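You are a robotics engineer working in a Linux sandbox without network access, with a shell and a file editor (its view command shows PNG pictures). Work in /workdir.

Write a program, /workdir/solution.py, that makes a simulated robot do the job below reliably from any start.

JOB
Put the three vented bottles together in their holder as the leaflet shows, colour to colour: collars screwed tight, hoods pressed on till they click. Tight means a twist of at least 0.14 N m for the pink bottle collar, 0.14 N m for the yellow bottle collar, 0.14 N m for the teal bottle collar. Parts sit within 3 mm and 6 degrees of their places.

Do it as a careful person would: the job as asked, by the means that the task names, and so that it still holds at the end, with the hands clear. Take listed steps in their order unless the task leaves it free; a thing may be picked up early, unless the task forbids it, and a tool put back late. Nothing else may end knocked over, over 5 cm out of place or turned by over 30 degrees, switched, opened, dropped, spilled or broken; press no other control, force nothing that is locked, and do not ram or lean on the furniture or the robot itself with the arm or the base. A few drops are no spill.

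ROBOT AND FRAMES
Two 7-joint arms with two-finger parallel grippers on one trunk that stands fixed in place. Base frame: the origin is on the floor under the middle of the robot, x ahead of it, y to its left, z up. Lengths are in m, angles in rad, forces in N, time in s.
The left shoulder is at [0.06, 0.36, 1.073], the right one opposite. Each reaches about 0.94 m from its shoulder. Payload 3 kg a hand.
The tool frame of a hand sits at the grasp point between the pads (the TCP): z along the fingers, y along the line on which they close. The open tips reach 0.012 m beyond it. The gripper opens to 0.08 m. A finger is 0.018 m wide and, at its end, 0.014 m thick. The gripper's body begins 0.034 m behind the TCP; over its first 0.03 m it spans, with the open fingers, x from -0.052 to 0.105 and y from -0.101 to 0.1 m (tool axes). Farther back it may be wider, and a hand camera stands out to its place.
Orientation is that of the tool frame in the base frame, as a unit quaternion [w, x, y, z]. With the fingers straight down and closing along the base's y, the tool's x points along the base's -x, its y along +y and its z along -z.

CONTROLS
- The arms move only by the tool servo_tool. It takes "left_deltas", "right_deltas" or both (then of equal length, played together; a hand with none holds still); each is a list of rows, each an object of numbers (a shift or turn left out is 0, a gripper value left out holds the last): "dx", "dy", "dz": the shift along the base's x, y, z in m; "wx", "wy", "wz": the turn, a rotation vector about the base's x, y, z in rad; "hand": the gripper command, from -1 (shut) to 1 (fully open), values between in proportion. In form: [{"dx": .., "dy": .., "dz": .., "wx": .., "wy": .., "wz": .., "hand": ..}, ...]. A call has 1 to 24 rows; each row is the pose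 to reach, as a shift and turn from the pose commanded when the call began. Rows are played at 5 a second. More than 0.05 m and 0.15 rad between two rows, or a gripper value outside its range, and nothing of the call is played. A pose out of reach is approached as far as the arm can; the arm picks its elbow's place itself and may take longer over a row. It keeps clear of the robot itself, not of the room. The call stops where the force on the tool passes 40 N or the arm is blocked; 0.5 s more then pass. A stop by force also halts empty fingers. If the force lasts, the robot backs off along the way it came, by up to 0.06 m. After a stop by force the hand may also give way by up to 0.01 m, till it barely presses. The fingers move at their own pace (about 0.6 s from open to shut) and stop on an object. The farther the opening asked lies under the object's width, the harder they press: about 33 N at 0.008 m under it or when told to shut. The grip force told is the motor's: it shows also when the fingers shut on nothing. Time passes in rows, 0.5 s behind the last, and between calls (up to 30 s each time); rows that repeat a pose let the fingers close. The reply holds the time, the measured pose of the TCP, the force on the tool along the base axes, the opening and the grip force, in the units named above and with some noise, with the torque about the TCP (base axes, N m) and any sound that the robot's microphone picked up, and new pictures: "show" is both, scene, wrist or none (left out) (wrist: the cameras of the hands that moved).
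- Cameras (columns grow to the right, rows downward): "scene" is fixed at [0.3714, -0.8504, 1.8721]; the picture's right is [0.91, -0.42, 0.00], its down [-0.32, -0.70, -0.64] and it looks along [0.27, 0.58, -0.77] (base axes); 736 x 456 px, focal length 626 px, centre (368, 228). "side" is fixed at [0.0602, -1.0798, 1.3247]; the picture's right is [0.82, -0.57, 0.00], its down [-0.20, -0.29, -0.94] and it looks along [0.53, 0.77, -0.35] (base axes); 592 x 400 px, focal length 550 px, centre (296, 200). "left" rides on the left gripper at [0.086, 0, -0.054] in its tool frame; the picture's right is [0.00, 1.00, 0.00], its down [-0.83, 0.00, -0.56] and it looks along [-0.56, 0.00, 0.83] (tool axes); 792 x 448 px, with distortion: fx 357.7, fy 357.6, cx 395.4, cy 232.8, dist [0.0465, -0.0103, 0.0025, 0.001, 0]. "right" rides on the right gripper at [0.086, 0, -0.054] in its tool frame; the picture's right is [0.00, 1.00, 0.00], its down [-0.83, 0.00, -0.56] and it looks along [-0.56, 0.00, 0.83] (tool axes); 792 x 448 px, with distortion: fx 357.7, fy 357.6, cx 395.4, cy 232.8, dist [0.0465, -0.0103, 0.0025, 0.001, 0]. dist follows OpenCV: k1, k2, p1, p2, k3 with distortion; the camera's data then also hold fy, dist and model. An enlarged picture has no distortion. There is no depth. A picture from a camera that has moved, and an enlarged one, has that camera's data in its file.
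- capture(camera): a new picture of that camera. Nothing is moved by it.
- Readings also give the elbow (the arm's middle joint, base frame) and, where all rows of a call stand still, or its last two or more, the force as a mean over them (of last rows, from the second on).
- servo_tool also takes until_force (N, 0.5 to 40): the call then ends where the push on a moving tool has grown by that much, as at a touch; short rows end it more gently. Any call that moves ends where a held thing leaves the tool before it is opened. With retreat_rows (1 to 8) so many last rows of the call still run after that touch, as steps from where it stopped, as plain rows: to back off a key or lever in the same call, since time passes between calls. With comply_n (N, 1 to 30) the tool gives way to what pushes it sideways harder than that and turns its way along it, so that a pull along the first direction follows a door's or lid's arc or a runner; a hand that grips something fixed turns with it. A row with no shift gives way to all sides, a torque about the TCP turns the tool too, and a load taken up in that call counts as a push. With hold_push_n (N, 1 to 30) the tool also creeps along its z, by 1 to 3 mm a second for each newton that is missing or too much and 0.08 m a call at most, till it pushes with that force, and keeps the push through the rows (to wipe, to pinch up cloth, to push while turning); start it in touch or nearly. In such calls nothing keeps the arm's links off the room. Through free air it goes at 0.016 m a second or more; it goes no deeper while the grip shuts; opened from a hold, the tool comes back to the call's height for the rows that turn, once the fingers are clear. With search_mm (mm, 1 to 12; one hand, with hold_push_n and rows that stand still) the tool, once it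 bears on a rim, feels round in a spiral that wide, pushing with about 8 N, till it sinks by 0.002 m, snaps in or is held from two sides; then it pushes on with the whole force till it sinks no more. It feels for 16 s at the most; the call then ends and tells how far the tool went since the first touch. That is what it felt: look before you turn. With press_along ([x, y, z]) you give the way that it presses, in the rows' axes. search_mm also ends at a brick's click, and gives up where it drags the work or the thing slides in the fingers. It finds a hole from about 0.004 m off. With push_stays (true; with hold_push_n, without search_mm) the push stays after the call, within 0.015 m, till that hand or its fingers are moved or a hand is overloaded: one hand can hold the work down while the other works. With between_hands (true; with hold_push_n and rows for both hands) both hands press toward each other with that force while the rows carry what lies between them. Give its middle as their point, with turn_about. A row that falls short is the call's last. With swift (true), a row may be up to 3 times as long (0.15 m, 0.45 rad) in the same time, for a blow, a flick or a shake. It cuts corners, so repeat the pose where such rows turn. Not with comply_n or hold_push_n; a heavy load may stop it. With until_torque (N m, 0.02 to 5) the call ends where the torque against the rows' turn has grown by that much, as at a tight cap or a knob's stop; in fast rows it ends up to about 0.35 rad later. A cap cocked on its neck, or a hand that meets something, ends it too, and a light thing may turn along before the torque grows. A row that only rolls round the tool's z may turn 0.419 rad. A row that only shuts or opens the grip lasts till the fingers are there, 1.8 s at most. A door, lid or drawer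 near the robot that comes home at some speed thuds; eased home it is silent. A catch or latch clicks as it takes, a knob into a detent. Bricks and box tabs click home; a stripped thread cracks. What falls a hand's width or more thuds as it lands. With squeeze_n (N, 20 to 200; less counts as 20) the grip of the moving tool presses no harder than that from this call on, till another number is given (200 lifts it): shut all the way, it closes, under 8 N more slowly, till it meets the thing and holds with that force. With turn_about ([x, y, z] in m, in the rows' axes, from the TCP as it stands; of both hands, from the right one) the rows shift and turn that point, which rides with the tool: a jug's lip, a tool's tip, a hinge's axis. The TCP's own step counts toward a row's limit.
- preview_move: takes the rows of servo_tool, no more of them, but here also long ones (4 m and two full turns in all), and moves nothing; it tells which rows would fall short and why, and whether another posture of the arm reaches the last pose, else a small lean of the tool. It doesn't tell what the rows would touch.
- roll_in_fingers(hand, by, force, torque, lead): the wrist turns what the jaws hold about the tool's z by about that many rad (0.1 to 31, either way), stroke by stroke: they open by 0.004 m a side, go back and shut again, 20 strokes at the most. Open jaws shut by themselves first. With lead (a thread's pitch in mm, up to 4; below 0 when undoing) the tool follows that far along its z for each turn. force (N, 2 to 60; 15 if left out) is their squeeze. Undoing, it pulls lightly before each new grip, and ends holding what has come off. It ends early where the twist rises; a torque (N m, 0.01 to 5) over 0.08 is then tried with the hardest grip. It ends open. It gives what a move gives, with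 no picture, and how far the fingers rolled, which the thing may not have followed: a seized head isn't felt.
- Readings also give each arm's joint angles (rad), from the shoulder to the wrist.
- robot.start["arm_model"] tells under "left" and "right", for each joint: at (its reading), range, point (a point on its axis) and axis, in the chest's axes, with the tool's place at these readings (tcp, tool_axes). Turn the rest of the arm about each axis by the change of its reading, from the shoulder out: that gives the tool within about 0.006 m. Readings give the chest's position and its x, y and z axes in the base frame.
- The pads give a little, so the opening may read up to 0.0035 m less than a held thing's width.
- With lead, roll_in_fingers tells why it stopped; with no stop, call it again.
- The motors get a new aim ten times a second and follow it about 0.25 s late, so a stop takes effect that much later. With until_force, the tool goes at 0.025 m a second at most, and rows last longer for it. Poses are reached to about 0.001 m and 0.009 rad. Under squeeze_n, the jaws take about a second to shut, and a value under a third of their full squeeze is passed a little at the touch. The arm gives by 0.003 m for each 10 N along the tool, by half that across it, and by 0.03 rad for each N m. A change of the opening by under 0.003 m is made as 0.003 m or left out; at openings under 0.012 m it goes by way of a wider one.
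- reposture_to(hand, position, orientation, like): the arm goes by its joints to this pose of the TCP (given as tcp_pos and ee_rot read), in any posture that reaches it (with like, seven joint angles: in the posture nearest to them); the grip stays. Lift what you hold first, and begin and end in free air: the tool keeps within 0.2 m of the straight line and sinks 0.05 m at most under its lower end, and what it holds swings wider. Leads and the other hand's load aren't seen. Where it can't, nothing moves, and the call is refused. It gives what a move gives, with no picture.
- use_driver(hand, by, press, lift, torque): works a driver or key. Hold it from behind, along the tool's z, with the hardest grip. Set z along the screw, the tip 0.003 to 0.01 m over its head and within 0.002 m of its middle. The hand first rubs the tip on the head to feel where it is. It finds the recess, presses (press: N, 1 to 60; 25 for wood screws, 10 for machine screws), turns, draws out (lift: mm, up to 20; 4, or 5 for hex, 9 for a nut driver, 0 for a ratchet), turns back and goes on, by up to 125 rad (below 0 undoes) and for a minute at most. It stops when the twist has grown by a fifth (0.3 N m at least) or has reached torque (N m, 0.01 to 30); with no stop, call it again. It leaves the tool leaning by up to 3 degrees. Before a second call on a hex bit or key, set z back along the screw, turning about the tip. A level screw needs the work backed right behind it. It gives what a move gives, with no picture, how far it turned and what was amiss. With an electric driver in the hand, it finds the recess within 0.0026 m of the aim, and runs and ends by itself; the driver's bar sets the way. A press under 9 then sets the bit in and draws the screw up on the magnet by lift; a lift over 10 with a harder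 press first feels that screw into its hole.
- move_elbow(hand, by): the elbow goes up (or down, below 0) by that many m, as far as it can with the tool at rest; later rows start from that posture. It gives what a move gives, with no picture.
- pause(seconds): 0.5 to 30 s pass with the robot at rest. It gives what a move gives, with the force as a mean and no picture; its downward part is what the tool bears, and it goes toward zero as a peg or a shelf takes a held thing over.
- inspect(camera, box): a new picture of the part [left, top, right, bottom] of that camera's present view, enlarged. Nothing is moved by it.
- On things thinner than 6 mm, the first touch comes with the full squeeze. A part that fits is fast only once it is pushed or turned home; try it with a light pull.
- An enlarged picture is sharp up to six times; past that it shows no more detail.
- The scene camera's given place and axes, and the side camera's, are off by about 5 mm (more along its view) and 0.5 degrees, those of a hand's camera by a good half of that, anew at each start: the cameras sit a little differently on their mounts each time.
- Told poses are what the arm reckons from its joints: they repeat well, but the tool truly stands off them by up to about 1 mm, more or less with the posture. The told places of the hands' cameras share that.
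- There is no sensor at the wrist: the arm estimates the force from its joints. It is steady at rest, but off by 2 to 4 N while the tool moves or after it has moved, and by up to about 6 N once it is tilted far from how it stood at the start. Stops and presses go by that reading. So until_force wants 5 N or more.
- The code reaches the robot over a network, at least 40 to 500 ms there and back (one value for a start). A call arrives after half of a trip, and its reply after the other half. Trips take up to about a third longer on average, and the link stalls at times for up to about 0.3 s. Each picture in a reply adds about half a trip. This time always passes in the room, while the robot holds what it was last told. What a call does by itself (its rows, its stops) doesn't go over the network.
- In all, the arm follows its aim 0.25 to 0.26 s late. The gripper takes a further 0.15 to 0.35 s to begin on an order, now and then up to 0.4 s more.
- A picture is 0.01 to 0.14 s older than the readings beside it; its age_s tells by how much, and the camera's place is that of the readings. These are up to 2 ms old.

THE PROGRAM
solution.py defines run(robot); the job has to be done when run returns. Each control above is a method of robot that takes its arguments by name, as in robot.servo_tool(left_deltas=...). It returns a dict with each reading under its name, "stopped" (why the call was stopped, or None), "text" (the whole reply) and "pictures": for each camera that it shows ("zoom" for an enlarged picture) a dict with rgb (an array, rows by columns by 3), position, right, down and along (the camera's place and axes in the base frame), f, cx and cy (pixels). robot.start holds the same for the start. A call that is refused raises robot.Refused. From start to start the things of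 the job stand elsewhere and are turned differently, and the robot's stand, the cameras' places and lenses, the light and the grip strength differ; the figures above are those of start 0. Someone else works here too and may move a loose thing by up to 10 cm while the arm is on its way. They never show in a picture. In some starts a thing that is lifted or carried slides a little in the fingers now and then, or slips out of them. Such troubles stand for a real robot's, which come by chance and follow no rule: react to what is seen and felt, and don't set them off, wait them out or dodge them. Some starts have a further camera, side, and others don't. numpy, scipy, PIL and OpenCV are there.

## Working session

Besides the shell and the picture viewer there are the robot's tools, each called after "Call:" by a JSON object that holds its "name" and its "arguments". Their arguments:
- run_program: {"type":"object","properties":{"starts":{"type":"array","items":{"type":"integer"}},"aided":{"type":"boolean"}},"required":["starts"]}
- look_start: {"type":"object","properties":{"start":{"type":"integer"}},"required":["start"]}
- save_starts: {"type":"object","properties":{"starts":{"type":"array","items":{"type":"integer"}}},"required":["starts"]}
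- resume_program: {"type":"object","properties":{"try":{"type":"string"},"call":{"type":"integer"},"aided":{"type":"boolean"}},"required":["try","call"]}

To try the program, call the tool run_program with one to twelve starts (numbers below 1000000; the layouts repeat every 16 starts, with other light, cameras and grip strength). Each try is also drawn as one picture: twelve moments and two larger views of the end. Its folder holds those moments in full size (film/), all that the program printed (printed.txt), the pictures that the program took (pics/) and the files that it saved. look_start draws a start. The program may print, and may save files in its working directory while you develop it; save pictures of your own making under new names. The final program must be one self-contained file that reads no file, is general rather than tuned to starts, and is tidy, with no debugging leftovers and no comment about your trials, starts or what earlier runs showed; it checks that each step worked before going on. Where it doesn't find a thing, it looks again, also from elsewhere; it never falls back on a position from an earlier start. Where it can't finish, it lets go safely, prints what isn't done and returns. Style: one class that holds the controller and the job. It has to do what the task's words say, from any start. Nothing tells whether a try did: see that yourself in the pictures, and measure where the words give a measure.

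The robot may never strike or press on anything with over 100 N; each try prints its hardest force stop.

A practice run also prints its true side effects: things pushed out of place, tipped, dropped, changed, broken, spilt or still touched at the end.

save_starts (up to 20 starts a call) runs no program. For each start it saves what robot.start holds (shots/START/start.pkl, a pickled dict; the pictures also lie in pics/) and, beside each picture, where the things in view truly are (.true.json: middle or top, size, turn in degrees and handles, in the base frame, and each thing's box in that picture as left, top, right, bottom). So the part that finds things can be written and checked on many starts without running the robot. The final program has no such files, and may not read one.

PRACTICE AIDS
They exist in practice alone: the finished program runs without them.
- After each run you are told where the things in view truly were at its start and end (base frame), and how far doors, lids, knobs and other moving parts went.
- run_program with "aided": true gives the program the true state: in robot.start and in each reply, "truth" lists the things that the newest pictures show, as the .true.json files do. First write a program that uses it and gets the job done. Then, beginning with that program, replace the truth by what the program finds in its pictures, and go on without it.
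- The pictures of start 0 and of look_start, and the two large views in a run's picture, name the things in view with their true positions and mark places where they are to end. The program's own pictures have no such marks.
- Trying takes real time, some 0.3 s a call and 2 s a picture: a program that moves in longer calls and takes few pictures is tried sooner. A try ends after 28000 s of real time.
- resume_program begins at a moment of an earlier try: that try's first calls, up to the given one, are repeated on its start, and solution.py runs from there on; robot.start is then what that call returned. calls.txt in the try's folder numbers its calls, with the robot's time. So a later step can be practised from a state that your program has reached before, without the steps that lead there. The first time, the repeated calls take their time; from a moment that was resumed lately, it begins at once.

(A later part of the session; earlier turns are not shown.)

```bash
cd /workdir/dev; cat survey.py
```

```text
    # ------------------------------------------------------------ finding things

    def view_of(self, hand, target, distance, yaw=0.0, tilt=-0.1, lowest=TRAVEL):
        """Take a picture of a point from about that distance, or as near as the arm can come."""
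        axes = self.attitude(yaw, tilt)
        point = target - axes @ (CAMERA_AT + distance * CAMERA_AIM)
        point[0], point[2] = max(point[0], 0.33), max(point[2], TABLE + lowest)
        while self.slack(hand, point, axes) < 0.02:
            point[:2] += 0.01 * (self.shoulder[hand] - point)[:2]
        self.take_turn(hand)
        self.travel(hand, point, yaw, tilt, None if self.load else 0.08)
        return self.look(hand)

    def on_holder(self, back, left, height, holder=None):
        """A point given in the holder's own axes."""
        x, y, yaw = self.holder if holder is None else holder
        c, s = np.cos(yaw), np.sin(yaw)
        return np.array([x + c * back - s * left, y + s * back + c * left, TABLE + height])

    def dot(self, colour, holder=None):
        return self.on_holder(-DOT_FRONT, self.slots[colour], HOLDER_TOP, holder)

    def seat(self, kind, well):
        return self.on_holder(WELL_BACK, self.slots[well], PARTS[kind].seat)

    def place_holder(self, holder):
        """Note where the holder is; what stands in it goes along."""
        for part in self.parts:
            if part.well:
                slot = WELL_BACK, self.slots[part.well], 0.0
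                part.at = part.at + self.on_holder(*slot, holder) - self.on_holder(*slot)
        self.holder = holder

    def spot_holder(self, view):
        """Find the holder by its row of three dots; says whether it is in this view."""
        dots = [self.sightings(view, [self.thing("dot", colour, (TABLE + HOLDER_TOP) * UP)]) for colour in COLOURS]
        for row in sorted(product(*dots), key=lambda row: -sum(dot.support for dot in row)):
            right, middle, left = sorted(row, key=lambda dot: dot.at[1])
            line = left.at - right.at
            if (min(dot.support for dot in row) > 0.8 and abs(np.linalg.norm(line) - 2 * WELL_PITCH) < 0.012
                    and np.linalg.norm((left.at + right.at) / 2 - middle.at) < 0.006):
                yaw = np.arctan2(-line[0], line[1])
                self.place_holder(np.r_[middle.at[:2] + DOT_FRONT * np.array([np.cos(yaw), np.sin(yaw)]), yaw])
                self.slots = {left.colour: WELL_PITCH, middle.colour: 0.0, right.colour: -WELL_PITCH}
                return True
        return False

    def find_holder(self):
        for x, y in ((0.68, 0.05), (0.8, 0.0), (0.55, 0.0), (0.68, -0.2), (0.68, 0.25)):
            for hand in HANDS:
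                if self.spot_holder(self.view_of(hand, np.array([x, y, TABLE]), 0.4)):
                    return
        raise Setback("the holder is not to be seen")

    def dots_in(self, view, reach=12):
        """The holder's dots that show whole in a view, near where they are expected."""
        fits = [self.fit([view], self.thing("dot", colour, self.dot(colour)), self.freedom(0.01), reach)
                for colour in COLOURS]
        return [dot for dot in fits if dot.seen > 0.9 and dot.support > 0.7]

    def track_holder(self, view):
        """Bring the holder's place up to date from a view; says whether that worked."""
        dots = self.dots_in(view)
        if not dots or len(dots) == 1 and np.linalg.norm(dots[0].at - self.dot(dots[0].colour)) > 0.006:
            return self.spot_holder(view)

        def misses(holder):
            return np.concatenate([(self.dot(dot.colour, holder) - dot.at)[:2] for dot in dots]
                                  + [0.02 * (holder - self.holder)[2:]])

        self.place_holder(least_squares(misses, self.holder).x)
        return True

    def calibrate(self, hand):
        """Find how a hand's camera sits on its mount, from the dots seen in several poses."""
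        target, marks = self.on_holder(-DOT_FRONT, 0, HOLDER_TOP), []
        across = 0.7 * self.bearing(hand, target)
        for distance, yaw, tilt in ((0.3, 0, 0), (0.17, 0, 0), (0.2, across - 1.1, 0), (0.2, across + 1.1, 0),
                                    (0.2, 0, -0.45), (0.23, 0, 0.35)):
            view = self.view_of(hand, target, distance, yaw, tilt, lowest=0.13)
            marks += [(view, dot.colour, self.project(view, dot.at)) for dot in self.dots_in(view, 16)]

        def misses(state):
            pixels = []
            for view, colour, pixel in marks:
                self.mount(view, state[:6])
                pixels += list(self.project(view, self.dot(colour, state[6:9]) + state[9] * UP) - pixel)
            return np.r_[pixels, 200 * state[:3], 150 * state[3:6], 1200 * state[9]]

        result = least_squares(misses, np.r_[np.zeros(6), self.holder, 0.0], x_scale=0.003, loss="soft_l1")
        if len(marks) < 11 or np.percentile(np.abs(result.fun), 85) > 1.2:
            return False
        self.mounts[hand], self.holder = result.x[:6], result.x[6:9]
        return True

    def ground(self, point):
        """Height of the holder's top, a tray's floor or the table at a place."""
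        if self.is_over(point, self.footing(self.holder), HOLDER_SIZE):
            return TABLE + HOLDER_TOP
        return TABLE + TRAY_FLOOR * any(self.is_over(point, tray, tray.size) for tray in self.trays)

    def standing(self, kind, colour):
        """A part upright at the height of its place on the trays."""
        return self.thing(kind, colour, (TABLE + (RACK_TOP if kind == "vent" else TRAY_FLOOR)) * UP)

    def body(self, part):
        """Points all over a part."""
        pieces = PROFILES[part.kind] + (PROFILES["tube"] if part.kind == "vent" else [])
        return part.at + self.lathe(sum(pieces, [])) @ part.axes.T

    @staticmethod
    def lean(part):
        return np.arctan2(np.hypot(*part.axes[:2, 2]), part.axes[2, 2])

    @staticmethod
    def footing(place):
        """A frame on the table top, from x, y and yaw."""
        return Record(at=np.r_[place[:2], TABLE], axes=Rotation.from_rotvec(place[2] * UP).as_matrix())

    @staticmethod
    def is_over(points, frame, size):
        return (np.abs((points - frame.at) @ frame.axes)[..., :2] < np.divide(size, 2)).all(axis=-1)

    def in_workspace(self, point):
        """Whether a part can be at this place; the leaflet's drawings don't count."""
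        back, left, _ = (point - self.leaflet.at) @ self.leaflet.axes
        return back < 0.005 or abs(left) > LEAFLET_WIDTH / 2 + 0.02 + 0.8 * back

    def standing_parts(self, view):
        """All the parts that a view shows upright on the table or in the rack."""
        groups = [[self.standing(kind, colour) for kind in ("bottle", "collar", "hood")] for colour in COLOURS]
        groups += [[self.standing("vent", None)], [self.standing("teat", None)]]
        found, kept = [part for models in groups for part in self.sightings(view, models)
                       if not self.is_over(part.at, self.footing(self.holder), HOLDER_SIZE)], []
        for part in sorted(found, key=lambda part: -part.support):
            part.pixel = self.project(view, part.at + (0.058 if part.kind == "bottle" else 0.01) * UP)
            if all(np.linalg.norm(part.pixel - other.pixel) > 12 for other in kept):
                kept.append(part)
        return kept

    def find_parts(self):
        """Look over both trays, from more places while something is missing."""
        views, sightings = [], []
        tour = [("left", 0.29, 0.38, 0.0), ("left", 0.2, 0.38, 0.3), ("right", -0.3, 0.38, 0.0),
                ("right", -0.33, 0.33, 0.4), ("right", -0.26, 0.28, -0.3), ("left", 0.3, 0.3, -0.5),
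                ("left", 0.0, 0.42, 0.0), ("left", 0.42, 0.42, 0.0), ("right", -0.45, 0.42, 0.0),
                ("right", -0.25, 0.26, 1.2), ("right", -0.25, 0.26, -1.0)]
        for hand, left, distance, yaw in tour:
            views.append(self.view_of(hand, self.on_holder(-0.03, left, 0.02), distance, yaw))
            sightings += self.standing_parts(views[-1])
            self.parts = []
            for part in sorted(sightings, key=lambda part: -sum(
                    other.support * other.seen for other in sightings
                    if other.kind == part.kind and np.linalg.norm(other.at - part.at) < 0.015) - part.support):
                twins = [other for other in self.parts if (other.kind, other.colour) == (part.kind, part.colour)]
                if (len(twins) < (1 if part.colour else 3)
                        and all(np.linalg.norm(other.at - part.at) > 0.03 for other in self.parts)):
                    self.parts.append(part)
            if len(views) >= 4 and len(self.parts) == 3 * len(STEPS):
                break
        self.find_leaflet(views)
        self.find_trays(views)
        for (kinds, _), tray in zip(TRAYS, self.trays):
            for kind, (index, colour) in product(kinds, enumerate(COLOURS)):
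                colour = None if kind in ("vent", "teat") else colour
                if sum((part.kind, part.colour) == (kind, colour) for part in self.parts) <= (0 if colour else index):
                    self.parts.append(self.thing(kind, colour, tray.at))
                    self.parts[-1].astray = True

    def fit_furniture(self, views, at, corners):
        """A convex thing that stands on the table near a place, turned about as the holder is."""
        found = self.thing("furniture", None, np.r_[at[:2], TABLE], self.layout.axes)
        found.corners = np.array(corners)
        for reach in (30, 8):
            found = self.fit(views, found, self.freedom(0.02, spin=0.1), reach)
        return found

    def find_leaflet(self, views):
        """Fit the leaflet's board; till that has worked, it counts as standing nearer than it can."""
        corners = [(LEAFLET_LEAN * z, side * LEAFLET_WIDTH / 2, z) for side in (-1, 1) for z in (0, LEAFLET_TOP)]
        found = self.fit_furniture(views, self.on_holder(LEAFLET_BACK, 0, 0), corners)
        self.note("leaflet", back=found.at - self.layout.at, yaw=found.axes[1, 0], s=found.support)
        if found.support > 0.4:
            self.leaflet = found

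    def find_trays(self, views):
        """Fit the trays round their parts; the rack runs through its vent tubes, its y toward the open tray."""
        trays = []
        for kinds, size in TRAYS:
            places = [part.at for part in self.parts if part.kind in kinds]
            if not places:
                raise Setback("a tray's parts are not to be seen")
            corners = [(x * (size[0] / 2 - a), y * (size[1] / 2 - b), z) for x in (-1, 1) for y in (-1, 1)
                       for a, b in ((0, 0.008), (0.008, 0)) for z in (0, TRAY_RIM)]
            trays.append(self.fit_furniture(views, np.mean(places, axis=0), corners))
            trays[-1].size = size
        self.trays = trays
        across = trays[0].axes[:, 1]
        sides = [(part.at - trays[0].at) @ across for part in self.parts if part.kind == "vent"]
        if not sides:
            raise Setback("the vent tubes are not to be seen")
        side = np.median(sides)
        self.rack = Record(at=trays[0].at + side * across, axes=trays[0].axes * (-np.sign(side), -np.sign(side), 1))

    def track_trays(self, view):
        """Bring the places of the trays up to date from a wide view; the rack goes along with its tray."""
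        for tray in self.trays:
            found = self.fit([view], tray, self.freedom(0.005, spin=0.02), 24)
            if found.seen > 0.3 and found.support > 0.8:
                if tray is self.trays[0]:
                    turn = found.axes @ tray.axes.T
                    self.rack = Record(at=found.at + turn @ (self.rack.at - tray.at), axes=turn @ self.rack.axes)
                tray.at, tray.axes = found.at, found.axes

    def survey(self):
        self.find_holder()
        for hand in HANDS:
            for _ in range(3):
                if self.calibrate(hand):
                    break
                self.find_holder()
            else:
                raise Setback(f"the {hand} camera can't be calibrated")
        self.layout = self.footing(self.holder)
        self.leaflet = Record(at=self.on_holder(LEAFLET_BACK - 0.035, 0, 0), axes=self.layout.axes)
        self.find_parts()

    def spot(self, view, part, reach=12):
        """Refine a loose part's place from a close view; says whether it is there, as far as that shows."""
        if part.bare:
            found = self.fit([view], part, self.freedom(0.005, 0.0005, 0.01, 0.1), reach)
        else:
            found = self.settle([view], part, reach)
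        if found.support < (0.33 if part.bare else 0.5) or found.support * found.seen < 0.22:
            return found.seen < 0.35
        part.at, part.axes = found.at, found.axes
        return True

    def settle(self, views, part, reach):
        """Fit an upright part, at the height of the floor that it turns out to stand on."""
        found = self.fit(views, part, self.freedom(0.008), reach)
        if found.kind != "vent" and not found.well and found.at[2] != self.ground(found.at):
            found.at[2] = self.ground(found.at)
            found = self.fit(views, found, self.freedom(0.005), 8)
        return found

    def strangers(self, view, part):
        """The patches of a part's colour that no thing of known place explains."""
        known = [self.thing("dot", colour, self.dot(colour)) for colour in COLOURS]
        known += [other for other in self.parts if not other.astray]
        return self.blobs(view, self.tint_of(part), known)

    def candidates(self, view, part):
        """The pixels at which a view may show a part that is astray, likeliest first, and how it would stand there."""
        rated = []
        for middle, area in self.strangers(view, part):
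            if any(np.linalg.norm(middle - other) < 8 for _, other, _ in rated):
                continue
            upright = self.standing(part.kind, part.colour)
            share = area / max(self.lay_on(view, upright, middle), 1)
            if 0.12 < share < 5 and np.linalg.norm(upright.at - view.origin) < 0.6 and self.in_workspace(upright.at):
                fallen = self.fit_any_way([view], part, self.cast(view, middle[None], TABLE + 0.03)[0])
                rating = max(self.likeness([view], self.settle([view], upright, 12)), fallen.likeness)
                if rating > 0.45:
                    rated.append((rating, middle, upright))
        return [option[1:] for option in sorted(rated, key=lambda option: -option[0])]

    def view_under_rack(self, point, swing):
        """Look under the rack's plate from the open side of its tray."""
        x, y, _ = -self.rack.axes[:, 1]
        return self.view_of(self.nearer(self.rack.at), point, 0.33, np.arctan2(y, x) + swing, 0.5)

    def nearer(self, point):
        return min(HANDS, key=lambda hand: np.linalg.norm(self.shoulder[hand] - point))

    def identify(self, view, pixel, upright):
        """Look at a patch from other sides till a pose of the part explains two views."""
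        aim, yaw = self.cast(view, pixel[None], TABLE + 0.03)[0], self.angles(view.hand)[0]
        ray = np.concatenate([self.cast(view, pixel[None], TABLE + height) for height in np.arange(0.008, 0.14, 0.002)])
        for swing in (1.0, -1.0) if yaw < 0.3 else (-1.0, -2.0):
            if self.ways_out(upright):
                second = self.view_under_rack(aim, 0.3 * swing)
            else:
                second = self.view_of(self.nearer(aim), aim, 0.24, np.clip(yaw, -0.5, 0.8) + swing, 0.1)
            views, pixels = [view, second], [middle for middle, _ in self.strangers(second, upright)]
            if not pixels:
                continue
            gaps = np.linalg.norm(self.project(second, ray)[:, None] - pixels, axis=2).min(axis=1)
            patch = ray[gaps.argmin()]
            if self.ground(patch) > TABLE + TRAY_RIM:
                upright.at = np.r_[patch[:2], self.ground(patch)]
            fallen, found = self.fit_any_way(views, upright, patch), self.settle(views, upright, 14)
            if found.support < 0.6 or self.likeness(views, found) < fallen.likeness - 0.12:
                found = fallen
            self.note("guess", found=found, goal=upright.at, at=found.at, like=self.likeness(views, found))
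            if found.support > 0.6 and self.likeness(views, found) > 0.6 and self.in_workspace(found.at):
                return self.rest_on_ground(views, found) if found.bare else found
        return None

    def search_views(self, point):
        """Views round a place, under the rack and then all over the table."""
        point = np.r_[point[:2], TABLE + 0.02]
        yield self.view_of(self.nearer(point), point, 0.3)
        if np.linalg.norm(point - self.rack.at) < 0.25:
            yield self.view_under_rack(self.rack.at + 0.015 * UP, 0.0)
        for yaw in (0.9, -0.9):
            yield self.view_of(self.nearer(point), point, 0.28, yaw)
        for (back, yaw), left in product(((-0.06, 0.0), (0.08, 0.6), (-0.1, -0.6)), (0.3, 0.0, -0.3)):
            target = self.layout.at + self.layout.axes @ (back, left * np.copysign(1, point[1]), 0.02)
            yield self.view_of(self.nearer(target), target, 0.4, yaw)

    def recheck(self, view):
        """After a fall: follow the loose parts that a view shows, and doubt those that are gone."""
        for part in self.parts:
            if part.astray or part.well and (part.kind not in LAID_ON or part is not self.stack(part.well)[-1]):
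                continue
            if self.fit([view], part, self.freedom(1e-4), 4).seen > 0.9:
                found = Record(**vars(part))
                there = self.spot(view, found, 16)
                moved = np.linalg.norm(found.at - part.at) > 0.004
                if not there or moved and found.at[2] > TABLE + 0.07:
                    part.astray, part.well, part.fast = True, None, False
                    self.note("doubt", kind=part.kind, colour=part.colour)
                elif moved:
                    part.at, part.axes = found.at, found.axes

    def relocate(self, part):
        """Search for a part, starting from its last known place."""
        for view in self.search_views(part.at):
            self.track_holder(view)
            self.track_trays(view)
            if self.fell:
                self.fell = False
                self.recheck(view)
            for pixel, upright in self.candidates(view, part)[:3]:
                found = self.identify(view, pixel, upright)
                if found:
                    part.at, part.axes, part.bare, part.astray = found.at, found.axes, found.bare, False
                    return True
        return False
```

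```bash
cd /workdir/dev; cat vision.py; cat log.py; cat t_fix.py; cat x_bottle.py
```

```text
    # ---------------------------------------------------------------- pictures

    def look(self, hand):
        """Take a picture with a hand's camera."""
        reply = self.robot.capture(camera=hand)
        self.readings.update(reply)
        return self.read_view(hand, reply["pictures"][hand])

    def read_view(self, hand, picture):
        """Balance a picture's colours, and note its camera and where the fingers hide it."""
        rgb = cv2.GaussianBlur(picture["rgb"].astype(np.float32), (0, 0), 0.7) + 0.5
        logs = np.log(rgb[::4, ::4].reshape(-1, 3))
        green = logs[:, 1] - logs[:, ::2].mean(axis=1)
        table = ((green > 0.08) & (green < 0.3) & (np.abs(logs[:, 0] - logs[:, 2]) < 0.4)
                 & (logs[:, 1] > np.log(50)) & (logs[:, 1] < np.log(240)))
        if table.mean() > 0.08:
            tint = np.exp(np.median(logs[table] - logs[table, 1:2], axis=0))
            self.gains[hand] = (TABLE_TINT / tint).astype(np.float32)
        balanced = rgb * self.gains[hand]
        burnt = (rgb.min(axis=2) > 210) & (np.ptp(rgb, axis=2) < np.ptp(balanced, axis=2))
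        rgb = np.where(burnt[..., None], rgb, balanced)
        view = Record(hand=hand, tool=self.pose(hand), rgb=rgb, hsv=cv2.cvtColor(rgb, cv2.COLOR_RGB2HSV), maps={},
                      told=(np.array(picture["position"]),
                            np.array([picture[name] for name in ("right", "down", "along")]).T),
                      focal=np.array([picture["f"], picture.get("fy", picture["f"])]),
                      centre=np.array([picture["cx"], picture["cy"]]),
                      dist=np.array(picture.get("dist", np.zeros(5))),
                      clear=np.zeros(rgb.shape[:2], np.float32))
        self.mount(view, self.mounts[hand])
        view.clear[2:-2, 2:-2] = 1
        point, axes = view.tool
        for side in (-1, 1):
            finger = np.array([(x, side * (self.opening(hand) / 2 + y), z) for x in (-0.0095, 0.0095)
                               for z, inner, outer in ((0.012, 0, 0.015), (-0.01, 0, 0.018), (-0.036, 0.012, 0.042))
                               for y in (inner, outer)])
            pixels = self.project(view, point + finger @ axes.T)
            cv2.fillConvexPoly(view.clear, cv2.convexHull(pixels.astype(np.int32)), 0)
        return view

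    @staticmethod
    def mount(view, error):
        """Place a view's camera, given how far it is shifted and turned on its mount."""
        origin, axes = view.told
        view.origin, view.axes = origin + axes @ error[:3], axes @ Rotation.from_rotvec(error[3:]).as_matrix()

    @staticmethod
    def project(view, points):
        local = (points - view.origin) @ view.axes
        x, y = np.moveaxis(np.clip(local[..., :2] / np.maximum(local[..., 2:], 0.01), -1.6, 1.6), -1, 0)
        k1, k2, p1, p2, k3 = view.dist
        square = x * x + y * y
        scale = 1 + square * (k1 + square * (k2 + square * k3))
        return view.centre + view.focal * np.stack(
            [x * scale + 2 * p1 * x * y + p2 * (square + 2 * x * x),
             y * scale + 2 * p2 * x * y + p1 * (square + 2 * y * y)], axis=-1)

    @staticmethod
    def cast(view, pixels, height):
        """Where the rays through pixels meet a level plane."""
        plain = cv2.undistortPoints(((pixels - view.centre) / view.focal)[:, None], np.eye(3), view.dist)[:, 0]
        rays = np.c_[plain, np.ones(len(plain))] @ view.axes.T
        return view.origin + rays * (height - view.origin[2]) / np.minimum(rays[:, 2:], -0.05)

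    @staticmethod
    def sample(image, pixels):
        return cv2.remap(image, np.atleast_3d(pixels - 0.5).astype(np.float32), None, cv2.INTER_LINEAR)

    def tint_maps(self, view, tint):
        """How well each pixel fits a colour, from 0 to 1; for cream also with the glare added."""
        if tint == "not table":
            return [1 - self.tint_maps(view, "table")[0]]
        names = ("cream", "pale") if tint == "cream" else (tint,)
        hue, saturation, value = np.moveaxis(view.hsv, -1, 0)
        for name in names:
            if name not in view.maps:
                view.maps[name] = np.max(
                    [np.interp(hue, hues, (0, 1, 1, 0)) * np.interp(saturation, saturations, (0, 1, 1, 0))
                     * np.interp(value, values, (0, 1)) for hues, saturations, values in TINTS[name]],
                    axis=0).astype(np.float32)
        return [view.maps[name] for name in names]

    # ------------------------------------------------------------ model fitting

    @staticmethod
    def frame(axis):
        """Axes whose z is the given direction."""
        across = np.cross(np.eye(3)[np.argmin(np.abs(axis))], axis)
        across /= np.linalg.norm(across)
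        return np.array([across, np.cross(axis, across), axis]).T

    @staticmethod
    def lathe(profile, turns=np.linspace(0, 2 * np.pi, 48, endpoint=False)):
        return np.concatenate([np.c_[r * np.cos(turns), r * np.sin(turns), np.full(len(turns), z)]
                               for r, z in profile])

    @staticmethod
    def tint_of(thing):
        return {"vent": "blue", "teat": "cream", "furniture": "not table"}.get(thing.kind, thing.colour)

    def loops(self, view, thing):
        """The closed outlines that a thing shows in a view, each with its colour."""
        tint, loops = self.tint_of(thing), []
        solids = [thing.corners] if thing.kind == "furniture" else list(map(self.lathe, PROFILES[thing.kind]))
        if thing.kind == "vent" and thing.bare:
            solids += [self.lathe(piece) for piece in PROFILES["tube"]]
        if thing.kind == "hood" and thing.well:
            drop = PARTS["hood"].seat - PARTS["collar"].seat + COLLAR_TRAVEL
            solids.append(self.lathe(PROFILES["collar"][0]) - drop * UP)
        if thing.kind == "bottle":
            x, y, _ = (view.origin - thing.at) @ thing.axes
            half = np.arccos(min(BAND[0][0] / np.hypot(x, y), 0.9))
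            turns = np.arctan2(y, x) + np.linspace(-half, half, 25)
            band = np.r_[self.lathe(BAND[:1], turns), self.lathe(BAND[1:], turns[::-1])]
            loops, tint = [(thing.at + band @ thing.axes.T, tint)], "glass"
        for solid in solids:
            points = thing.at + solid @ thing.axes.T
            hull = cv2.convexHull(self.project(view, points).astype(np.float32), returnPoints=False)
            loops.append((points[hull[:, 0]], tint))
        return loops

    def outline(self, view, thing):
        """Points along a thing's outer outline, with their pixels, outward normals and colour."""
        loops = [(points, self.project(view, points), tint) for points, tint in self.loops(view, thing)]
        for points, pixels, tint in loops:
            edges = np.roll(pixels, -1, axis=0) - pixels
            lengths = np.linalg.norm(edges, axis=1) + 1e-9
            ends = np.cumsum(lengths)
            marks = np.arange(0.5, ends[-1], max(3.0, ends[-1] / 150))
            index = np.searchsorted(ends, marks)
            share = (1 - (ends[index] - marks) / lengths[index])[:, None]
            spots = points[index] * (1 - share) + np.roll(points, -1, axis=0)[index] * share
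            sense = np.sign(cv2.contourArea(pixels.astype(np.float32), oriented=True))
            normals = sense * edges[index, ::-1] * (1, -1) / lengths[index, None]
            places = self.project(view, spots)
            outer = np.ones(len(spots), bool)
            for _, other, other_tint in loops:
                if other is not pixels and other_tint == tint:
                    contour = other.astype(np.float32)
                    outer &= np.array([cv2.pointPolygonTest(contour, place.tolist(), False) < 0
                                       for place in places + 1.5 * normals], bool)
            if outer.any():
                yield spots[outer], places[outer], normals[outer], tint

    def edges(self, view, places, normals, tint, reach, ringed=False):
        """Along each normal, the distance to where the colour ends; NaN where it doesn't.

        A ringed patch ends where it turns dark, not at the far side of its ring."""
        offsets = np.arange(-reach - 3, reach + 3.1, 0.5)
        lines = places[:, None] + offsets[:, None] * normals[:, None]
        clear = self.sample(view.clear, lines) > 0.99
        sides = np.array([[1, 1, 1, 1, 1, 0, 0, 0, -1, -1, -1, -1, -1]], np.float32) / 5
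        step = np.max([cv2.filter2D(self.sample(match, lines), -1, sides)
                       for match in self.tint_maps(view, tint)], axis=0)
        step *= cv2.erode(clear.astype(np.float32), np.ones_like(sides, np.uint8)) * (np.abs(offsets) <= reach)
        slope = np.gradient(self.sample(view.rgb, lines), axis=1)
        slope = np.linalg.norm(np.minimum(slope, 0) if ringed else slope, axis=2)
        best = np.argmax(step * np.sqrt(slope) * np.exp(-0.5 * (offsets / reach) ** 2), axis=1)
        found = offsets[best]
        for _ in range(3):
            weights = slope ** 3 * np.exp(-0.5 * ((offsets - found[:, None]) / 1.2) ** 2) + 1e-9
            found = weights @ offsets / weights.sum(axis=1)
        found[step[np.arange(len(best)), best] < 0.35] = np.nan
        return found, clear[:, np.abs(offsets) <= 3].all(axis=1)

    def hidden(self, view, points, thing):
        """Which points of a thing the rack's plate or a bottle in the holder hides from a view."""
        def crossing(height):
            share = (TABLE + height - points[:, 2:]) / (view.origin[2] - points[:, 2:])
            return points + share * (view.origin - points), share[:, 0] > 0.01

        hidden = np.zeros(len(points), bool)
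        if self.rack:
            places, above = crossing(RACK_TOP - RACK_PLATE / 2)
            hidden |= above & self.is_over(places, self.rack, np.add(RACK_SIZE, 0.006))
        for bottle in self.parts:
            if bottle.well and bottle.kind == "bottle" and np.linalg.norm((bottle.at - thing.at)[:2]) > 0.02:
                for height in np.arange(HOLDER_TOP, PARTS["teat"].seat, 0.012):
                    places, above = crossing(height)
                    hidden |= above & (np.linalg.norm((places - bottle.at)[:, :2], axis=1) < 0.024)
        return hidden

    def fit(self, views, thing, freedom, reach=12):
        """A copy of the thing, moved till its outline lies on the edges seen.

        Each row of freedom is a shift, a turn and a squash between the jaws that it may undergo,
        sized as likely. The copy tells how much of its outline is in view (seen) and how much
        of that lies on an edge (support)."""
        first, thing = thing, Record(**vars(thing))
        jaw = views[0].tool[1][:, 1]
        amounts = np.zeros(len(freedom))
        thing.seen = thing.support = 0.0
        for width in np.geomspace(reach, 2.5, 5).round():
            rows, misses, main, seen = [], [], [], []
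            for view in views:
                for spots, places, normals, tint in self.outline(view, thing):
                    found, clear = self.edges(view, places, normals, tint, width, thing.kind == "dot")
                    shifted = self.project(view, spots[:, None] + 1e-4 * np.eye(3))
                    pull, arms = np.einsum("nij,nj->ni", shifted - places[:, None], normals) / 1e-4, spots - thing.at
                    rows.append(np.c_[pull, np.cross(arms, pull), (pull @ jaw) * (arms @ jaw)] @ freedom.T)
                    hidden = self.hidden(view, spots, thing)
                    misses.append(np.where(hidden, np.nan, found))
                    main.append(np.full(len(found), tint != "glass"))
                    seen.append(clear & ~hidden)
            if not rows:
                return thing
            rows, misses, main, seen = map(np.concatenate, (rows, misses, main, seen))
            valid, change = np.isfinite(misses), np.zeros(len(freedom))
            for scale in np.geomspace(width / 2, max(width / 8, 0.5), 4):
                weighted = rows[valid].T * 0.2 / (1 + ((misses - rows @ change)[valid] / scale) ** 2)
                change = np.linalg.solve(weighted @ rows[valid] + np.eye(len(freedom)),
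                                         weighted @ misses[valid] - amounts)
            amounts += change
            motion = amounts @ freedom
            thing.at = first.at + motion[:3]
            thing.axes = ((np.eye(3) + motion[6] * np.outer(jaw, jaw))
                          @ Rotation.from_rotvec(motion[3:6]).as_matrix() @ first.axes)
        on_edge = np.abs(np.where(valid, misses - rows @ change, 9)) < 1.3
        thing.seen = (main & seen).sum() / max(main.sum(), 1)
        thing.support = (main & seen & on_edge).sum() / max((main & seen).sum(), 10)
        return thing

    @staticmethod
    def freedom(level=0.0, height=0.0, lean=0.0, spin=0.0, squash=0.0):
        """The likely shifts and turns along the base's axes, as rows for fit."""
        sizes = np.array([level, level, height, lean, lean, spin, squash])
        return np.diag(sizes)[sizes > 0]

    @staticmethod
    def thing(kind, colour, at, axes=np.eye(3)):
        """A thing at a pose. well: the stack that it is on; fast: it is home there;
        bare: it is held or lies, so that all of it shows; astray: its place is in doubt."""
        return Record(kind=kind, colour=colour, at=np.array(at, float), axes=axes,
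                      well=None, fast=False, bare=False, astray=False, clicked=False, turned=0.0, tries=0)

    def blobs(self, view, tint, known=()):
        """Middle and area, in pixels, of each patch of a colour outside the known things."""
        free, moments = view.clear.copy(), []
        for thing in known:
            for points, loop_tint in self.loops(view, thing):
                if loop_tint == tint:
                    contour = self.project(view, points).astype(np.int32)
                    cv2.polylines(cv2.fillPoly(free, [contour], 0), [contour], True, 0, 7)
        for match in self.tint_maps(view, tint):
            mask = (match * free > 0.5).astype(np.uint8)
            for operation in (cv2.MORPH_OPEN, cv2.MORPH_CLOSE):
                mask = cv2.morphologyEx(mask, operation, np.ones((3, 3), np.uint8))
            moments += map(cv2.moments, cv2.findContours(mask, cv2.RETR_EXTERNAL, cv2.CHAIN_APPROX_SIMPLE)[0])
        return [(np.array([m["m10"], m["m01"]]) / m["m00"] + 0.5, m["m00"]) for m in moments if m["m00"] > 60]

    def lay_on(self, view, thing, middle):
        """Slide a thing level till its coloured patch is centred on a pixel; returns its area."""
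        height = thing.at[2] + 0.02
        thing.at[:2] = self.cast(view, middle[None], height)[0, :2]
        for _ in range(3):
            loops = [self.project(view, points) for points, tint in self.loops(view, thing) if tint != "glass"]
            moments = max((cv2.moments(loop.astype(np.float32)) for loop in loops), key=lambda m: m["m00"])
            centre = np.array([moments["m10"], moments["m01"]]) / max(moments["m00"], 1e-6)
            there, here = self.cast(view, np.array([middle, centre]), height)
            thing.at += there - here
        return moments["m00"]

    def likeness(self, views, thing):
        """A fit's support, with what its outline can't tell: the dark of an open end, the edge of glass."""
        cues = []
        for view in views:
            for radius, height, facing in MOUTHS.get(thing.kind, ()):
                if facing * thing.axes[:, 2] @ (view.origin - thing.at) > 0.05:
                    rings = np.array([self.lathe([(radius + step, height)]) for step in (-0.0015, 0.0015)])
                    inner, outer = self.sample(view.hsv, self.project(view, thing.at + rings @ thing.axes.T))[..., 2]
                    cues.append(np.mean(outer > 1.2 * inner) - 0.35)
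            for _, places, normals, tint in self.outline(view, thing) if thing.kind == "bottle" else ():
                if tint == "glass":
                    across = self.sample(view.rgb, places[:, None] + np.c_[[-2.5, -1, 1, 2.5]] * normals[:, None])
                    steps = np.abs(np.log((across[:, 2:] + 1) / (across[:, :2] + 1))).max(axis=(1, 2))
                    cues.append(np.mean(steps > 0.1) - 0.5)
        return thing.support * np.sqrt(thing.seen) + 0.6 * sum(cues) / len(views)

    def sightings(self, view, models):
        """For each patch of the models' colour, the upright model that explains it."""
        found = []
        for middle, area in self.blobs(view, self.tint_of(models[0])):
            fits = []
            for model in models:
                guess = self.thing(model.kind, model.colour, model.at)
                if (0.3 < area / max(self.lay_on(view, guess, middle), 1) < 2.2
                        and np.linalg.norm(guess.at - view.origin) < 0.65
                        and (guess.kind == "dot" or self.in_workspace(guess.at))):
                    fits.append(self.fit([view], guess, self.freedom(0.015, 0.0015), 10))
            best = max(fits, key=lambda guess: self.likeness([view], guess), default=None)
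            if best and best.support > 0.55 and best.seen > 0.5:
                found.append(best)
        return found

    def fit_any_way(self, views, part, patch):
        """The pose, turned any way round, in which a part with its coloured patch there best explains the views."""
        middle, toward = PARTS[part.kind].middle, np.mean([view.origin for view in views], axis=0) - patch

        def fit(centre, axis, reach):
            model = self.thing(part.kind, part.colour, centre - middle * axis, self.frame(axis))
            model.bare = True
            found = self.fit(views, model, self.freedom(0.008, 0.008, 0.2, 0.2), reach)
            found.likeness = self.likeness(views, found) - (self.body(found)[:, 2].min() < TABLE - 0.008)
            return found

        fits = []
        for lean in np.linspace(0, np.pi, 7):
            for heading in np.linspace(0, 2 * np.pi, max(round(10 * np.sin(lean)), 1), endpoint=False):
                axis = np.array([np.cos(heading) * np.sin(lean), np.sin(heading) * np.sin(lean), np.cos(lean)])
                outward = toward - axis * (axis @ toward)
                fits.append(fit(patch - 0.018 * (part.kind == "bottle") * outward / np.linalg.norm(outward), axis, 14))
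        best = sorted(fits, key=lambda found: -found.likeness)[:4]
        return max((fit(found.at + middle * found.axes[:, 2], way * found.axes[:, 2], 8)
                    for found in best for way in (1, -1)), key=lambda found: found.likeness)

    def rest_on_ground(self, views, part):
        """Fit a fallen part anew where its pose has it sunk into what it lies on."""
        for _ in range(3):
            sunk = self.ground(part.at) - self.body(part)[:, 2].min()
            if 0.002 < sunk < 0.012:
                part.at = part.at + sunk * UP
                part = self.fit(views, part, self.freedom(0.005, 0.0002, 0.1, 0.1), 12)
        return part

import pickle,traceback,time as _time
OUT=[]
_print=print
def say(*a): OUT.append(' '.join(map(str,a))+'\n')
def short(s): return '' if not s else ('TORQUE' if 'torque grew' in s else 'TOUCH' if 'as was asked' in s else s[:100])
NAMES={'bottle':'vented','vent':'vent tube','teat':'teat','collar':'collar','hood':'hood'}
LIFT={'bottle':0.043,'vent':-0.017,'teat':0.017,'collar':0.0108,'hood':0.018}
mm=lambda a:'('+' '.join('%.1f'%x for x in np.ravel(a)*1000)+')'
class Logged(BottleJob):
    log=None; truth=None; lasthand='left'; lastreply=None
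    def true(self,p):
        c=[(np.array(t['centre'])-LIFT[p.kind]*p.axes[:,2],t) for t in self.truth or [] if NAMES[p.kind] in t['name'] and (p.colour is None or p.colour in t['name'])]
        if not c: return ''
        a,t=min(c,key=lambda x:np.linalg.norm(x[0]-p.at)); return f"err{mm(p.at-a)} tt{t['tilt']}"
    def note(self,tag,**k):
        h=self.lasthand; r=self.readings; out=[]; f=k.get('found'); p=k.get('plan')
        if tag=='survey':
            out=[f"holder {self.holder.round(4)} n={len(self.parts)} mounts {[mm(m) for m in self.mounts.values()]} trays",*[f"{t.at[:2].round(3)} {np.arctan2(t.axes[1,0],t.axes[0,0]):.3f} s{t.support:.2f}" for t in self.trays],'rack',mm([(q.at-self.rack.at)@self.rack.axes[:,1] for q in self.parts if q.kind=='vent'])]
            self.truth=self.robot.start.get('truth'); out+=['\n  ',' '.join(q.kind[0]+self.true(q)[3:-4] for q in self.parts)] if self.truth else []
        elif tag=='plan':
            out=[p.part.colour,p.part.kind,p.part.at.round(3),'lean%.2f'%self.lean(p.part),'c%.1f'%p.cost]+([p.hand,'->',p.well,'pick %.2f %.2f put %.2f %.2f'%(p.pick.yaw,p.pick.tilt,p.put.yaw,p.put.tilt)] if p.cost<1e3 else [])
        elif 'grasp' in k:
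            q=k['grasp']; out=[q.part.colour,q.part.kind,q.hand,'c%.1f yaw%.2f tilt%.2f h%.3f d%.3f'%(q.cost,q.yaw,q.tilt,q.height,q.depth)]+([mm(q.way)] if tag=='draw' else ['-> %d yaw%.2f tilt%.2f z%.3f'%(q.release.degrees,q.release.yaw,q.release.tilt,q.release.point[2])])
        elif tag=='strokes': out=[p.hand,'%.2f %.2f..%.2f'%(p.tilt,p.start,p.end)]
        else:
            if f is not None:
                ref=k['held'].at if 'held' in k else k['goal']; d=f.at-ref
                if 'held' in k: d=self.pose(p.hand)[1].T@d
                out+=[f"d{mm(d)} lean{self.lean(f):.3f} det{np.linalg.det(f.axes):.2f} s{f.support:.2f}/{f.seen:.2f}",self.true(f)]
            out+=[f"{n}={np.round(v,4) if isinstance(v,(float,np.ndarray)) else v}" for n,v in k.items() if n not in('found','held','plan','goal','way')]
            if tag in('lower','wiggle','stroke','press','pick','pinch'): out.append(f"F{r[h+'_wrist_force']} z{r[h+'_tcp_pos'][2]} o{r[h+'_opening']} g{r[h+'_grasp_force']} {short(self.lastreply['stopped'])}")
        say(f"[{r['clock']:.0f}]",tag,*out)
    def servo(self,hand,poses,gap=None,**o):
        self.lasthand=hand
        r=self.lastreply=super().servo(hand,poses,gap,**o)
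        ex=[l for l in r['text'].split('\n') if l and not l.startswith(('left','right','chest','clock','stop','truth'))]
        if ex or (r['stopped'] and 'asked' not in r['stopped']): say(f"[{r['clock']:.0f}] !!",hand,r[hand+'_tcp_pos'],r[hand+'_opening'],[e[:150] for e in ex],short(r['stopped']))
        return r
    def read_view(self,hand,picture):
        if self.log is None: self.log=[]
        p=dict(picture); p['rgb']=cv2.imencode('.jpg',p['rgb'][...,::-1],[cv2.IMWRITE_JPEG_QUALITY,96,cv2.IMWRITE_JPEG_SAMPLING_FACTOR,cv2.IMWRITE_JPEG_SAMPLING_FACTOR_444])[1]
        self.truth=self.readings.get('truth')
        state=pickle.dumps({k:getattr(self,k) for k in('mounts','gains','holder','slots','trays','rack','parts','layout','leaflet')})
        self.log.append(dict(hand=hand,pic=p,pose=self.pose(hand),opening=self.opening(hand),truth=self.truth,clock=self.readings['clock'],state=state,stack=[f.name for f in traceback.extract_stack()[-7:-2]]))
        return super().read_view(hand,picture)
    def dump(self):
        pickle.dump(dict(log=self.log or []),open('log.pkl','wb')); open('out.txt','w').write(''.join(OUT))
class Spy:
    """logs previews that fall short and refusals"""
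    def __init__(self,robot): self._r=robot
    def __getattr__(self,n):
        f=getattr(self._r,n)
        if n not in('preview_move','reposture_to','servo_tool'): return f
        def call(**k):
            try: r=f(**k)
            except self._r.Refused as e: say('[0] REFUSED',n,str(e)[:150]); raise
            if n=='preview_move' and 'every row' not in r['text']: say('[0] preview',r['text'][:170])
            return r
        return call
def run(robot):
    robot=Spy(robot)
    job=JOB(robot)
    try: job.run()
    except Exception: say(traceback.format_exc()); print('CRASH')
    finally: say('cpu',_time.process_time()); job.dump()
JOB=Logged
from off import *
g=build(); UP=g['UP']; T=g['TABLE']; R=g['Record']
def prep(run,i):
    L=getlog(run); l=L[i]; st=l['state']; V=[]
    for m in [m for m in L if 'find_parts' in m['stack']][:4]:
        m=dict(m,state=st); j=job(g,m); V.append(view(j,m))
    j=job(g,l); keep=j.parts,j.rack; j.parts=[]; j.rack=None; j.find_leaflet(V); j.parts,j.rack=keep
    return L,j
def show(j,part):
    t=time.time()
    try: q=j.plan_righting(part); print('   right',q.part.kind,q.hand,'c%.1f yaw%.2f tilt%.2f h%.3f -> %d'%(q.cost,q.yaw,q.tilt,q.height,q.release.degrees),'%.0fs'%(time.time()-t))
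    except g['Setback'] as e: print('   ',e)
# hood upside down
L,j=prep('035_start50',146); part=[p for p in j.parts if p.astray][0]
V=[view(j,L[i]) for i in (146,147)]
f=j.fit_any_way(V,part,np.array([0.676,0.336,0.765])); print('hood',f.at.round(4),j.lean(f),f.support)
f=j.rest_on_ground(V,f); print('rested',f.at.round(4),j.lean(f),f.support,j.likeness(V,f))
v=view(j,L[148]); print('spot',j.spot(v,f),f.at.round(4),j.lean(f))
part.at,part.axes,part.bare,part.astray=f.at,f.axes,True,False; show(j,part)
# bottle at the leaflet
L,j=prep('035_start51',32); part=[p for p in j.parts if p.astray][0]
for i in (32,33,34): print('bottle cands',i,[(px.round(),u.at.round(3)) for px,u in j.candidates(view(j,L[i]),part)])
V=[view(j,L[i]) for i in (32,33)]; f=j.rest_on_ground(V,j.fit_any_way(V,part,np.array([0.87,0.29,0.78]))); print(f.at.round(4),j.lean(f),f.support,j.in_workspace(f.at))
part.at,part.axes,part.bare,part.astray=f.at,f.axes,True,False; show(j,part)
# teat at the leaflet
L=getlog('035_start53'); i0=[i for i,l in enumerate(L) if l['clock']>426][0]
L,j=prep('035_start53',i0); part=[p for p in j.parts if p.astray][0]; ok=[]
for i in range(i0,i0+14):
    if L[i]['stack'][-2]!='search_views' and L[i]['stack'][-1]!='search_views' and 'identify' in L[i]['stack']: continue
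    c=j.candidates(view(j,L[i]),part); print('teat cands',i,[(u.at[:2].round(3).tolist()) for px,u in c])
    if any(np.linalg.norm(u.at[:2]-(0.714,-0.106))<0.03 for px,u in c): ok.append(i)
V=[view(j,L[i]) for i in ok[:2]]; f=j.rest_on_ground(V,j.fit_any_way(V,part,np.array([0.714,-0.106,0.755]))); print(f.at.round(4),j.lean(f),f.support,j.in_workspace(f.at))
part.at,part.axes,part.bare,part.astray=f.at,f.axes,True,False; show(j,part)

class BottleDrops(Logged):
    """practice only: every bottle is let go of once, in motion; the run ends when the bottles are in"""
    rng=None
    def waiting(self):
        parts=super().waiting()
        return parts if parts and (parts[0].astray or parts[0].kind=='bottle') else []
    def put(self,plan):
        if self.rng is None: self.rng=np.random.default_rng(int(abs(self.holder[0])*1e7)%9973+SEED); self.done=set()
        if plan.part.kind=='bottle' and plan.part.colour not in self.done:
            self.done.add(plan.part.colour)
            hand=plan.hand; start=self.aim[hand][0]; y,t=self.angles(hand); H=TABLE+TRAVEL
            goal=plan.goal-self.attitude(plan.put.yaw,plan.put.tilt)@plan.offset
            poses=self.way(hand,[(np.r_[start[:2],H],y,t),(np.r_[goal[:2],H],plan.put.yaw,plan.put.tilt)],0.04,0.14)[:24]
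            rows=self.rows(hand,poses); k=int(self.rng.integers(1,min(6,len(rows)-1)))
            rows=[dict(r,hand=0.05/0.04-1) if i>=k else r for i,r in enumerate(rows)]
            self.readings.update(self.robot.servo_tool(**{hand+'_deltas':rows})); self.aim[hand]=self.pose(hand); self.jaws(hand,0.0)
            say('[%.0f] DROP'%self.readings['clock'],plan.part.colour,'row',k,'of',len(rows))
            raise Setback('injected')
        return super().put(plan)
SEED=0
JOB=BottleDrops
```

```bash
cd /workdir/dev; cat off.py; cat mkresume.py; cat rep.py; for r in 58 60 62; do echo == $r; grep -n -E "DROP|guess|SETBACK|right" ../runs/039_start$r/out.txt | cut -c1-170 | head -14; done
```

```text
"""offline harness"""
import sys,pickle,time,subprocess; sys.path.insert(0,'/workdir/dev')
from util import *
def build():
    s=open('/workdir/dev/head.py').read().replace('\n\nclass Setback','\n'+open('/workdir/dev/vconst.py').read()+'\nclass Setback')
    for p in ('motion','vision','survey','plan','skills'): s+=open(f'/workdir/dev/{p}.py').read()
    open('/tmp/built.py','w').write(s)
    g={}; exec(compile(s,'/tmp/built.py','exec'),g); return g
def job(g,l=None):
    j=object.__new__(g['BottleJob']); j.gains={h:np.ones(3,np.float32) for h in ('left','right')}; j.mounts={h:np.zeros(6) for h in ('left','right')}
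    j.parts=[]; j.bad_poses=[]; j.rack=None; j.trays=[]; j.note=lambda *a,**k:None
    j.shoulder={'left':np.array([0.06,0.36,1.073]),'right':np.array([0.06,-0.36,1.073])}
    if l: j.__dict__.update(pickle.loads(l['state']))
    for t in j.trays:
        if t.kind=='tray': t.kind='furniture'; t.corners=np.array([(x*(t.size[0]/2-a),y*(t.size[1]/2-b),z) for x in (-1,1) for y in (-1,1) for a,b in ((0,0.008),(0.008,0)) for z in (0,0.014)])
    if getattr(j,'layout',None) is not None and getattr(j,'leaflet',None) is None: j.leaflet=g['Record'](at=j.on_holder(0.175,0,0),axes=j.layout.axes)
    return j
def view(j,l):
    j.pose=lambda h:l['pose']; j.opening=lambda h:l['opening']
    p=dict(l['pic']); p['rgb']=img(l)[...,::-1]; return j.read_view(l['hand'],p)
def draw(j,v,things,crop=None,z=3):
    im=np.clip(v.rgb[...,::-1]*(0.7+0.3*v.clear[...,None]),0,255).astype(np.uint8); im=cv2.resize(im,None,fx=z,fy=z,interpolation=cv2.INTER_CUBIC)
    allp=[]
    for t in things:
        for sp,pl,n,tint in j.outline(v,t):
            f,c=j.edges(v,pl,n,tint,3); allp.append(pl)
            for p,d in zip(pl,f): cv2.circle(im,(p*z).astype(int).tolist(),1,(0,255,0) if abs(d)<1.3 else (0,0,255),-1)
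    if crop:
        a=np.concatenate(allp); c=((a.min(0)+a.max(0))/2*z).astype(int); h=crop*z//2
        im=cv2.copyMakeBorder(im,h,h,h,h,0); c=np.clip(c,0,[792*z,448*z]); im=im[c[1]:c[1]+2*h,c[0]:c[0]+2*h]
    return im
def listing(L):
    for i,l in enumerate(L): print(i,round(l['clock']),l['hand'],l['stack'][-3:])
# mkresume.py RUN clock > extra : class Resumed with the state of the last picture before that time
import sys,base64; from util import *
L=[l for l in getlog(sys.argv[1]) if l['clock']<=float(sys.argv[2])]
print(f'''
import base64
STATE=pickle.loads(base64.b64decode({base64.b64encode(L[-1]['state'])!r}))
class Resumed(Logged):
    def __init__(self,robot):
        robot.start.setdefault('arm_model',{{h:{{'point':[[0.06,0.36*SIDE[h],0]]}} for h in HANDS}})
        robot.start.setdefault('chest position',[0,0,1.073])
        super().__init__(robot); self.__dict__.update(STATE)
        if self.layout is None:
            self.layout=self.footing(self.holder)
            if (self.trays[0].at-self.rack.at)@self.rack.axes[:,1]<0: self.rack.axes=self.rack.axes*(-1,-1,1)
            for p in self.parts: p.__dict__.update(fast=bool(p.well),astray=False,clicked=False,turned=0.0,tries=0)
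        if self.leaflet is None: self.leaflet=Record(at=self.on_holder(0.172,0,0),axes=self.layout.axes)
        for t in self.trays:
            if t.kind=='tray': t.kind='furniture'; t.corners=np.array([(x*(t.size[0]/2-a),y*(t.size[1]/2-b),z) for x in (-1,1) for y in (-1,1) for a,b in ((0,0.008),(0.008,0)) for z in (0,0.014)])
        for h,q in (('left',[0.278,0.003,0.103,2.258,-0.002,0.878,0.38]),('right',[0.08,-0.483,0.079,2.594,0.042,1.031,0.127])): robot.start[h+'_joint angles']=q
        for p in self.parts:
            if p.astray: p.at=self.aim[min(HANDS,key=self.opening)][0].copy(); self.fell=True
    def survey(self): pass
JOB=Resumed
''')
import sys,glob,re,os
for d in sorted(glob.glob(f'/workdir/runs/{sys.argv[1]}_*')):
    T=open(d+'/out.txt').read().split('\n'); P=open(d+'/printed.txt').read().replace(' bottle','').replace('\n',';')
    print('==',os.path.basename(d),P[:160],T[-2][:8]); out=[]; bad=0; seen={}
    for t in T:
        if ' guess ' in t:
            m=re.search(r's([\d.]+)/.*like=([\d.-]+)',t)
            if float(m[1])<=0.6 or float(m[2])<=0.6: bad+=1; continue
            t=re.sub(r' d\(.*?\)| det1.00','',t)
        elif not re.search(r'SETBACK|Traceback|Error|\] draw |\] right|DROP|doubt|!!',t) or re.search(r"heard: (snap|thud|thud, thud)'\] *$|why=injected",t): continue
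        key=re.sub(r'[-\d.]+|\s','',t); seen[key]=seen.get(key,0)+1
        if seen[key]<=(3 if 'guess' not in t else 7): out.append(t[:135])
    print('\n'.join(out[:int(sys.argv[2]) if len(sys.argv)>2 else 24]))
    f=lambda pat:' '.join(re.findall(pat,'\n'.join(T)))
    print('   badguess',bad,'turned',f(r'turned=([\d.]{3,4})[^\n]*\n(?:[^\n]*again[^\n]*\n)*\S+ screwed'),'press',f(r'press \w+=(\S+) clicked=True'),'lowers',sum(' lower ' in t for t in T),'minheld',sorted(f(r'held .* s(\d\.\d+)').split())[:2])
== 58
6:[87] DROP pink row 5 of 7
7:[87] SETBACK why=injected
10:[100] guess d(7.1 1.1 0.0) lean0.000 det1.00 s0.78/1.00 err(0.0 -0.5 0.0) tt0 at=[0.783  0.1005 0.776 ] like=1.3724
18:[141] DROP yellow row 3 of 9
19:[141] SETBACK why=injected
22:[167] guess d(-15.7 56.8 22.5) lean1.562 det1.00 s0.65/0.94 err(-1.0 -1.2 0.8) tt90 at=[0.8765 0.14   0.7665] like=1.1868
23:[167] plan teal bottle [0.669 0.214 0.744] lean0.00 c1.5 right -> teal pick 0.66 0.26 put 0.02 0.26
25:[192] DROP teal row 4 of 12
26:[192] SETBACK why=injected
29:[210] guess d(1.4 46.8 21.8) lean1.570 det1.00 s0.63/1.00 err(-0.4 0.7 -0.2) tt90 at=[0.6901 0.0947 0.7658] like=1.1964
31:[210] SETBACK why=no hand gets at it
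32:[220] guess d(-25.9 56.8 21.3) lean1.563 det1.00 s0.97/1.00 err(-0.2 -0.8 -0.3) tt90 at=[0.8772 0.1404 0.7653] like=1.5735
34:[220] SETBACK why=no hand gets at it
35:[228] guess d(-26.4 56.7 21.4) lean1.565 det1.00 s0.95/1.00 err(-0.3 -0.8 -0.3) tt90 at=[0.8772 0.1404 0.7654] like=1.5469
== 60
6:[92] DROP pink row 2 of 7
7:[92] SETBACK why=injected
10:[105] guess d(-0.9 0.4 0.0) lean0.000 det1.00 s0.80/1.00 err(-0.1 -0.1 0.0) tt0 at=[0.6879 0.2789 0.744 ] like=1.3952
13:[124] DROP yellow row 3 of 10
14:[124] SETBACK why=injected
17:[138] guess d(15.4 68.3 20.3) lean1.568 det1.00 s0.96/0.80 err(0.2 0.1 -0.5) tt90 at=[0.8649 0.2389 0.7643] like=1.2966
25:[180] DROP teal row 3 of 12
26:[180] SETBACK why=injected
29:[223] guess d(-60.1 15.9 24.8) lean1.565 det1.00 s0.94/1.00 err(-0.7 -0.4 0.0) tt90 at=[0.6684 0.3402 0.7688] like=1.5386
31:[223] SETBACK why=no hand gets at it
32:[232] guess d(-12.2 62.2 20.3) lean1.570 det1.00 s0.93/1.00 err(-0.2 0.1 -0.7) tt90 at=[0.8643 0.2388 0.7643] like=1.4264
34:[232] SETBACK why=no hand gets at it
35:[240] guess d(-12.1 62.1 20.2) lean1.570 det1.00 s0.93/1.00 err(-0.1 -0.0 -0.8) tt90 at=[0.8644 0.2387 0.7642] like=1.4264
37:[240] SETBACK why=no hand gets at it
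== 62
6:[98] DROP pink row 1 of 7
7:[98] SETBACK why=injected
10:[115] guess d(-0.7 0.7 0.0) lean0.000 det1.00 s0.74/1.00 err(-0.2 0.3 0.0) tt0 at=[0.7178 0.2473 0.744 ] like=1.3399
18:[162] DROP yellow row 2 of 10
19:[162] SETBACK why=injected
22:[178] guess d(53.9 -23.9 24.7) lean1.566 det1.00 s0.95/0.99 err(-0.0 1.1 -0.1) tt90 at=[0.7471 0.2124 0.7687] like=1.4267
25:[202] DROP teal row 3 of 12
26:[202] SETBACK why=injected
29:[229] guess d(-60.5 7.5 18.9) lean1.585 det1.00 s0.70/1.00 err(0.3 1.7 -2.7) tt90 at=[0.6853 0.1706 0.7629] like=1.0758
31:[229] right yellow bottle left c2.1 yaw-0.53 tilt0.17 h0.080 d0.004 -> 0 yaw-3.66 tilt-1.39 z0.821
35:[238] SETBACK why=it is out of reach that way
37:[238] right yellow bottle left c2.2 yaw-0.53 tilt0.17 h0.080 d0.004 -> 0 yaw-3.26 tilt-1.39 z0.821
38:[243] SETBACK why=it is not where it was
39:[254] guess d(36.2 -44.1 25.9) lean1.593 det1.00 s0.96/1.00 err(0.8 -0.2 -0.1) tt90 at=[0.807  0.2596 0.7699] like=1.5583
```

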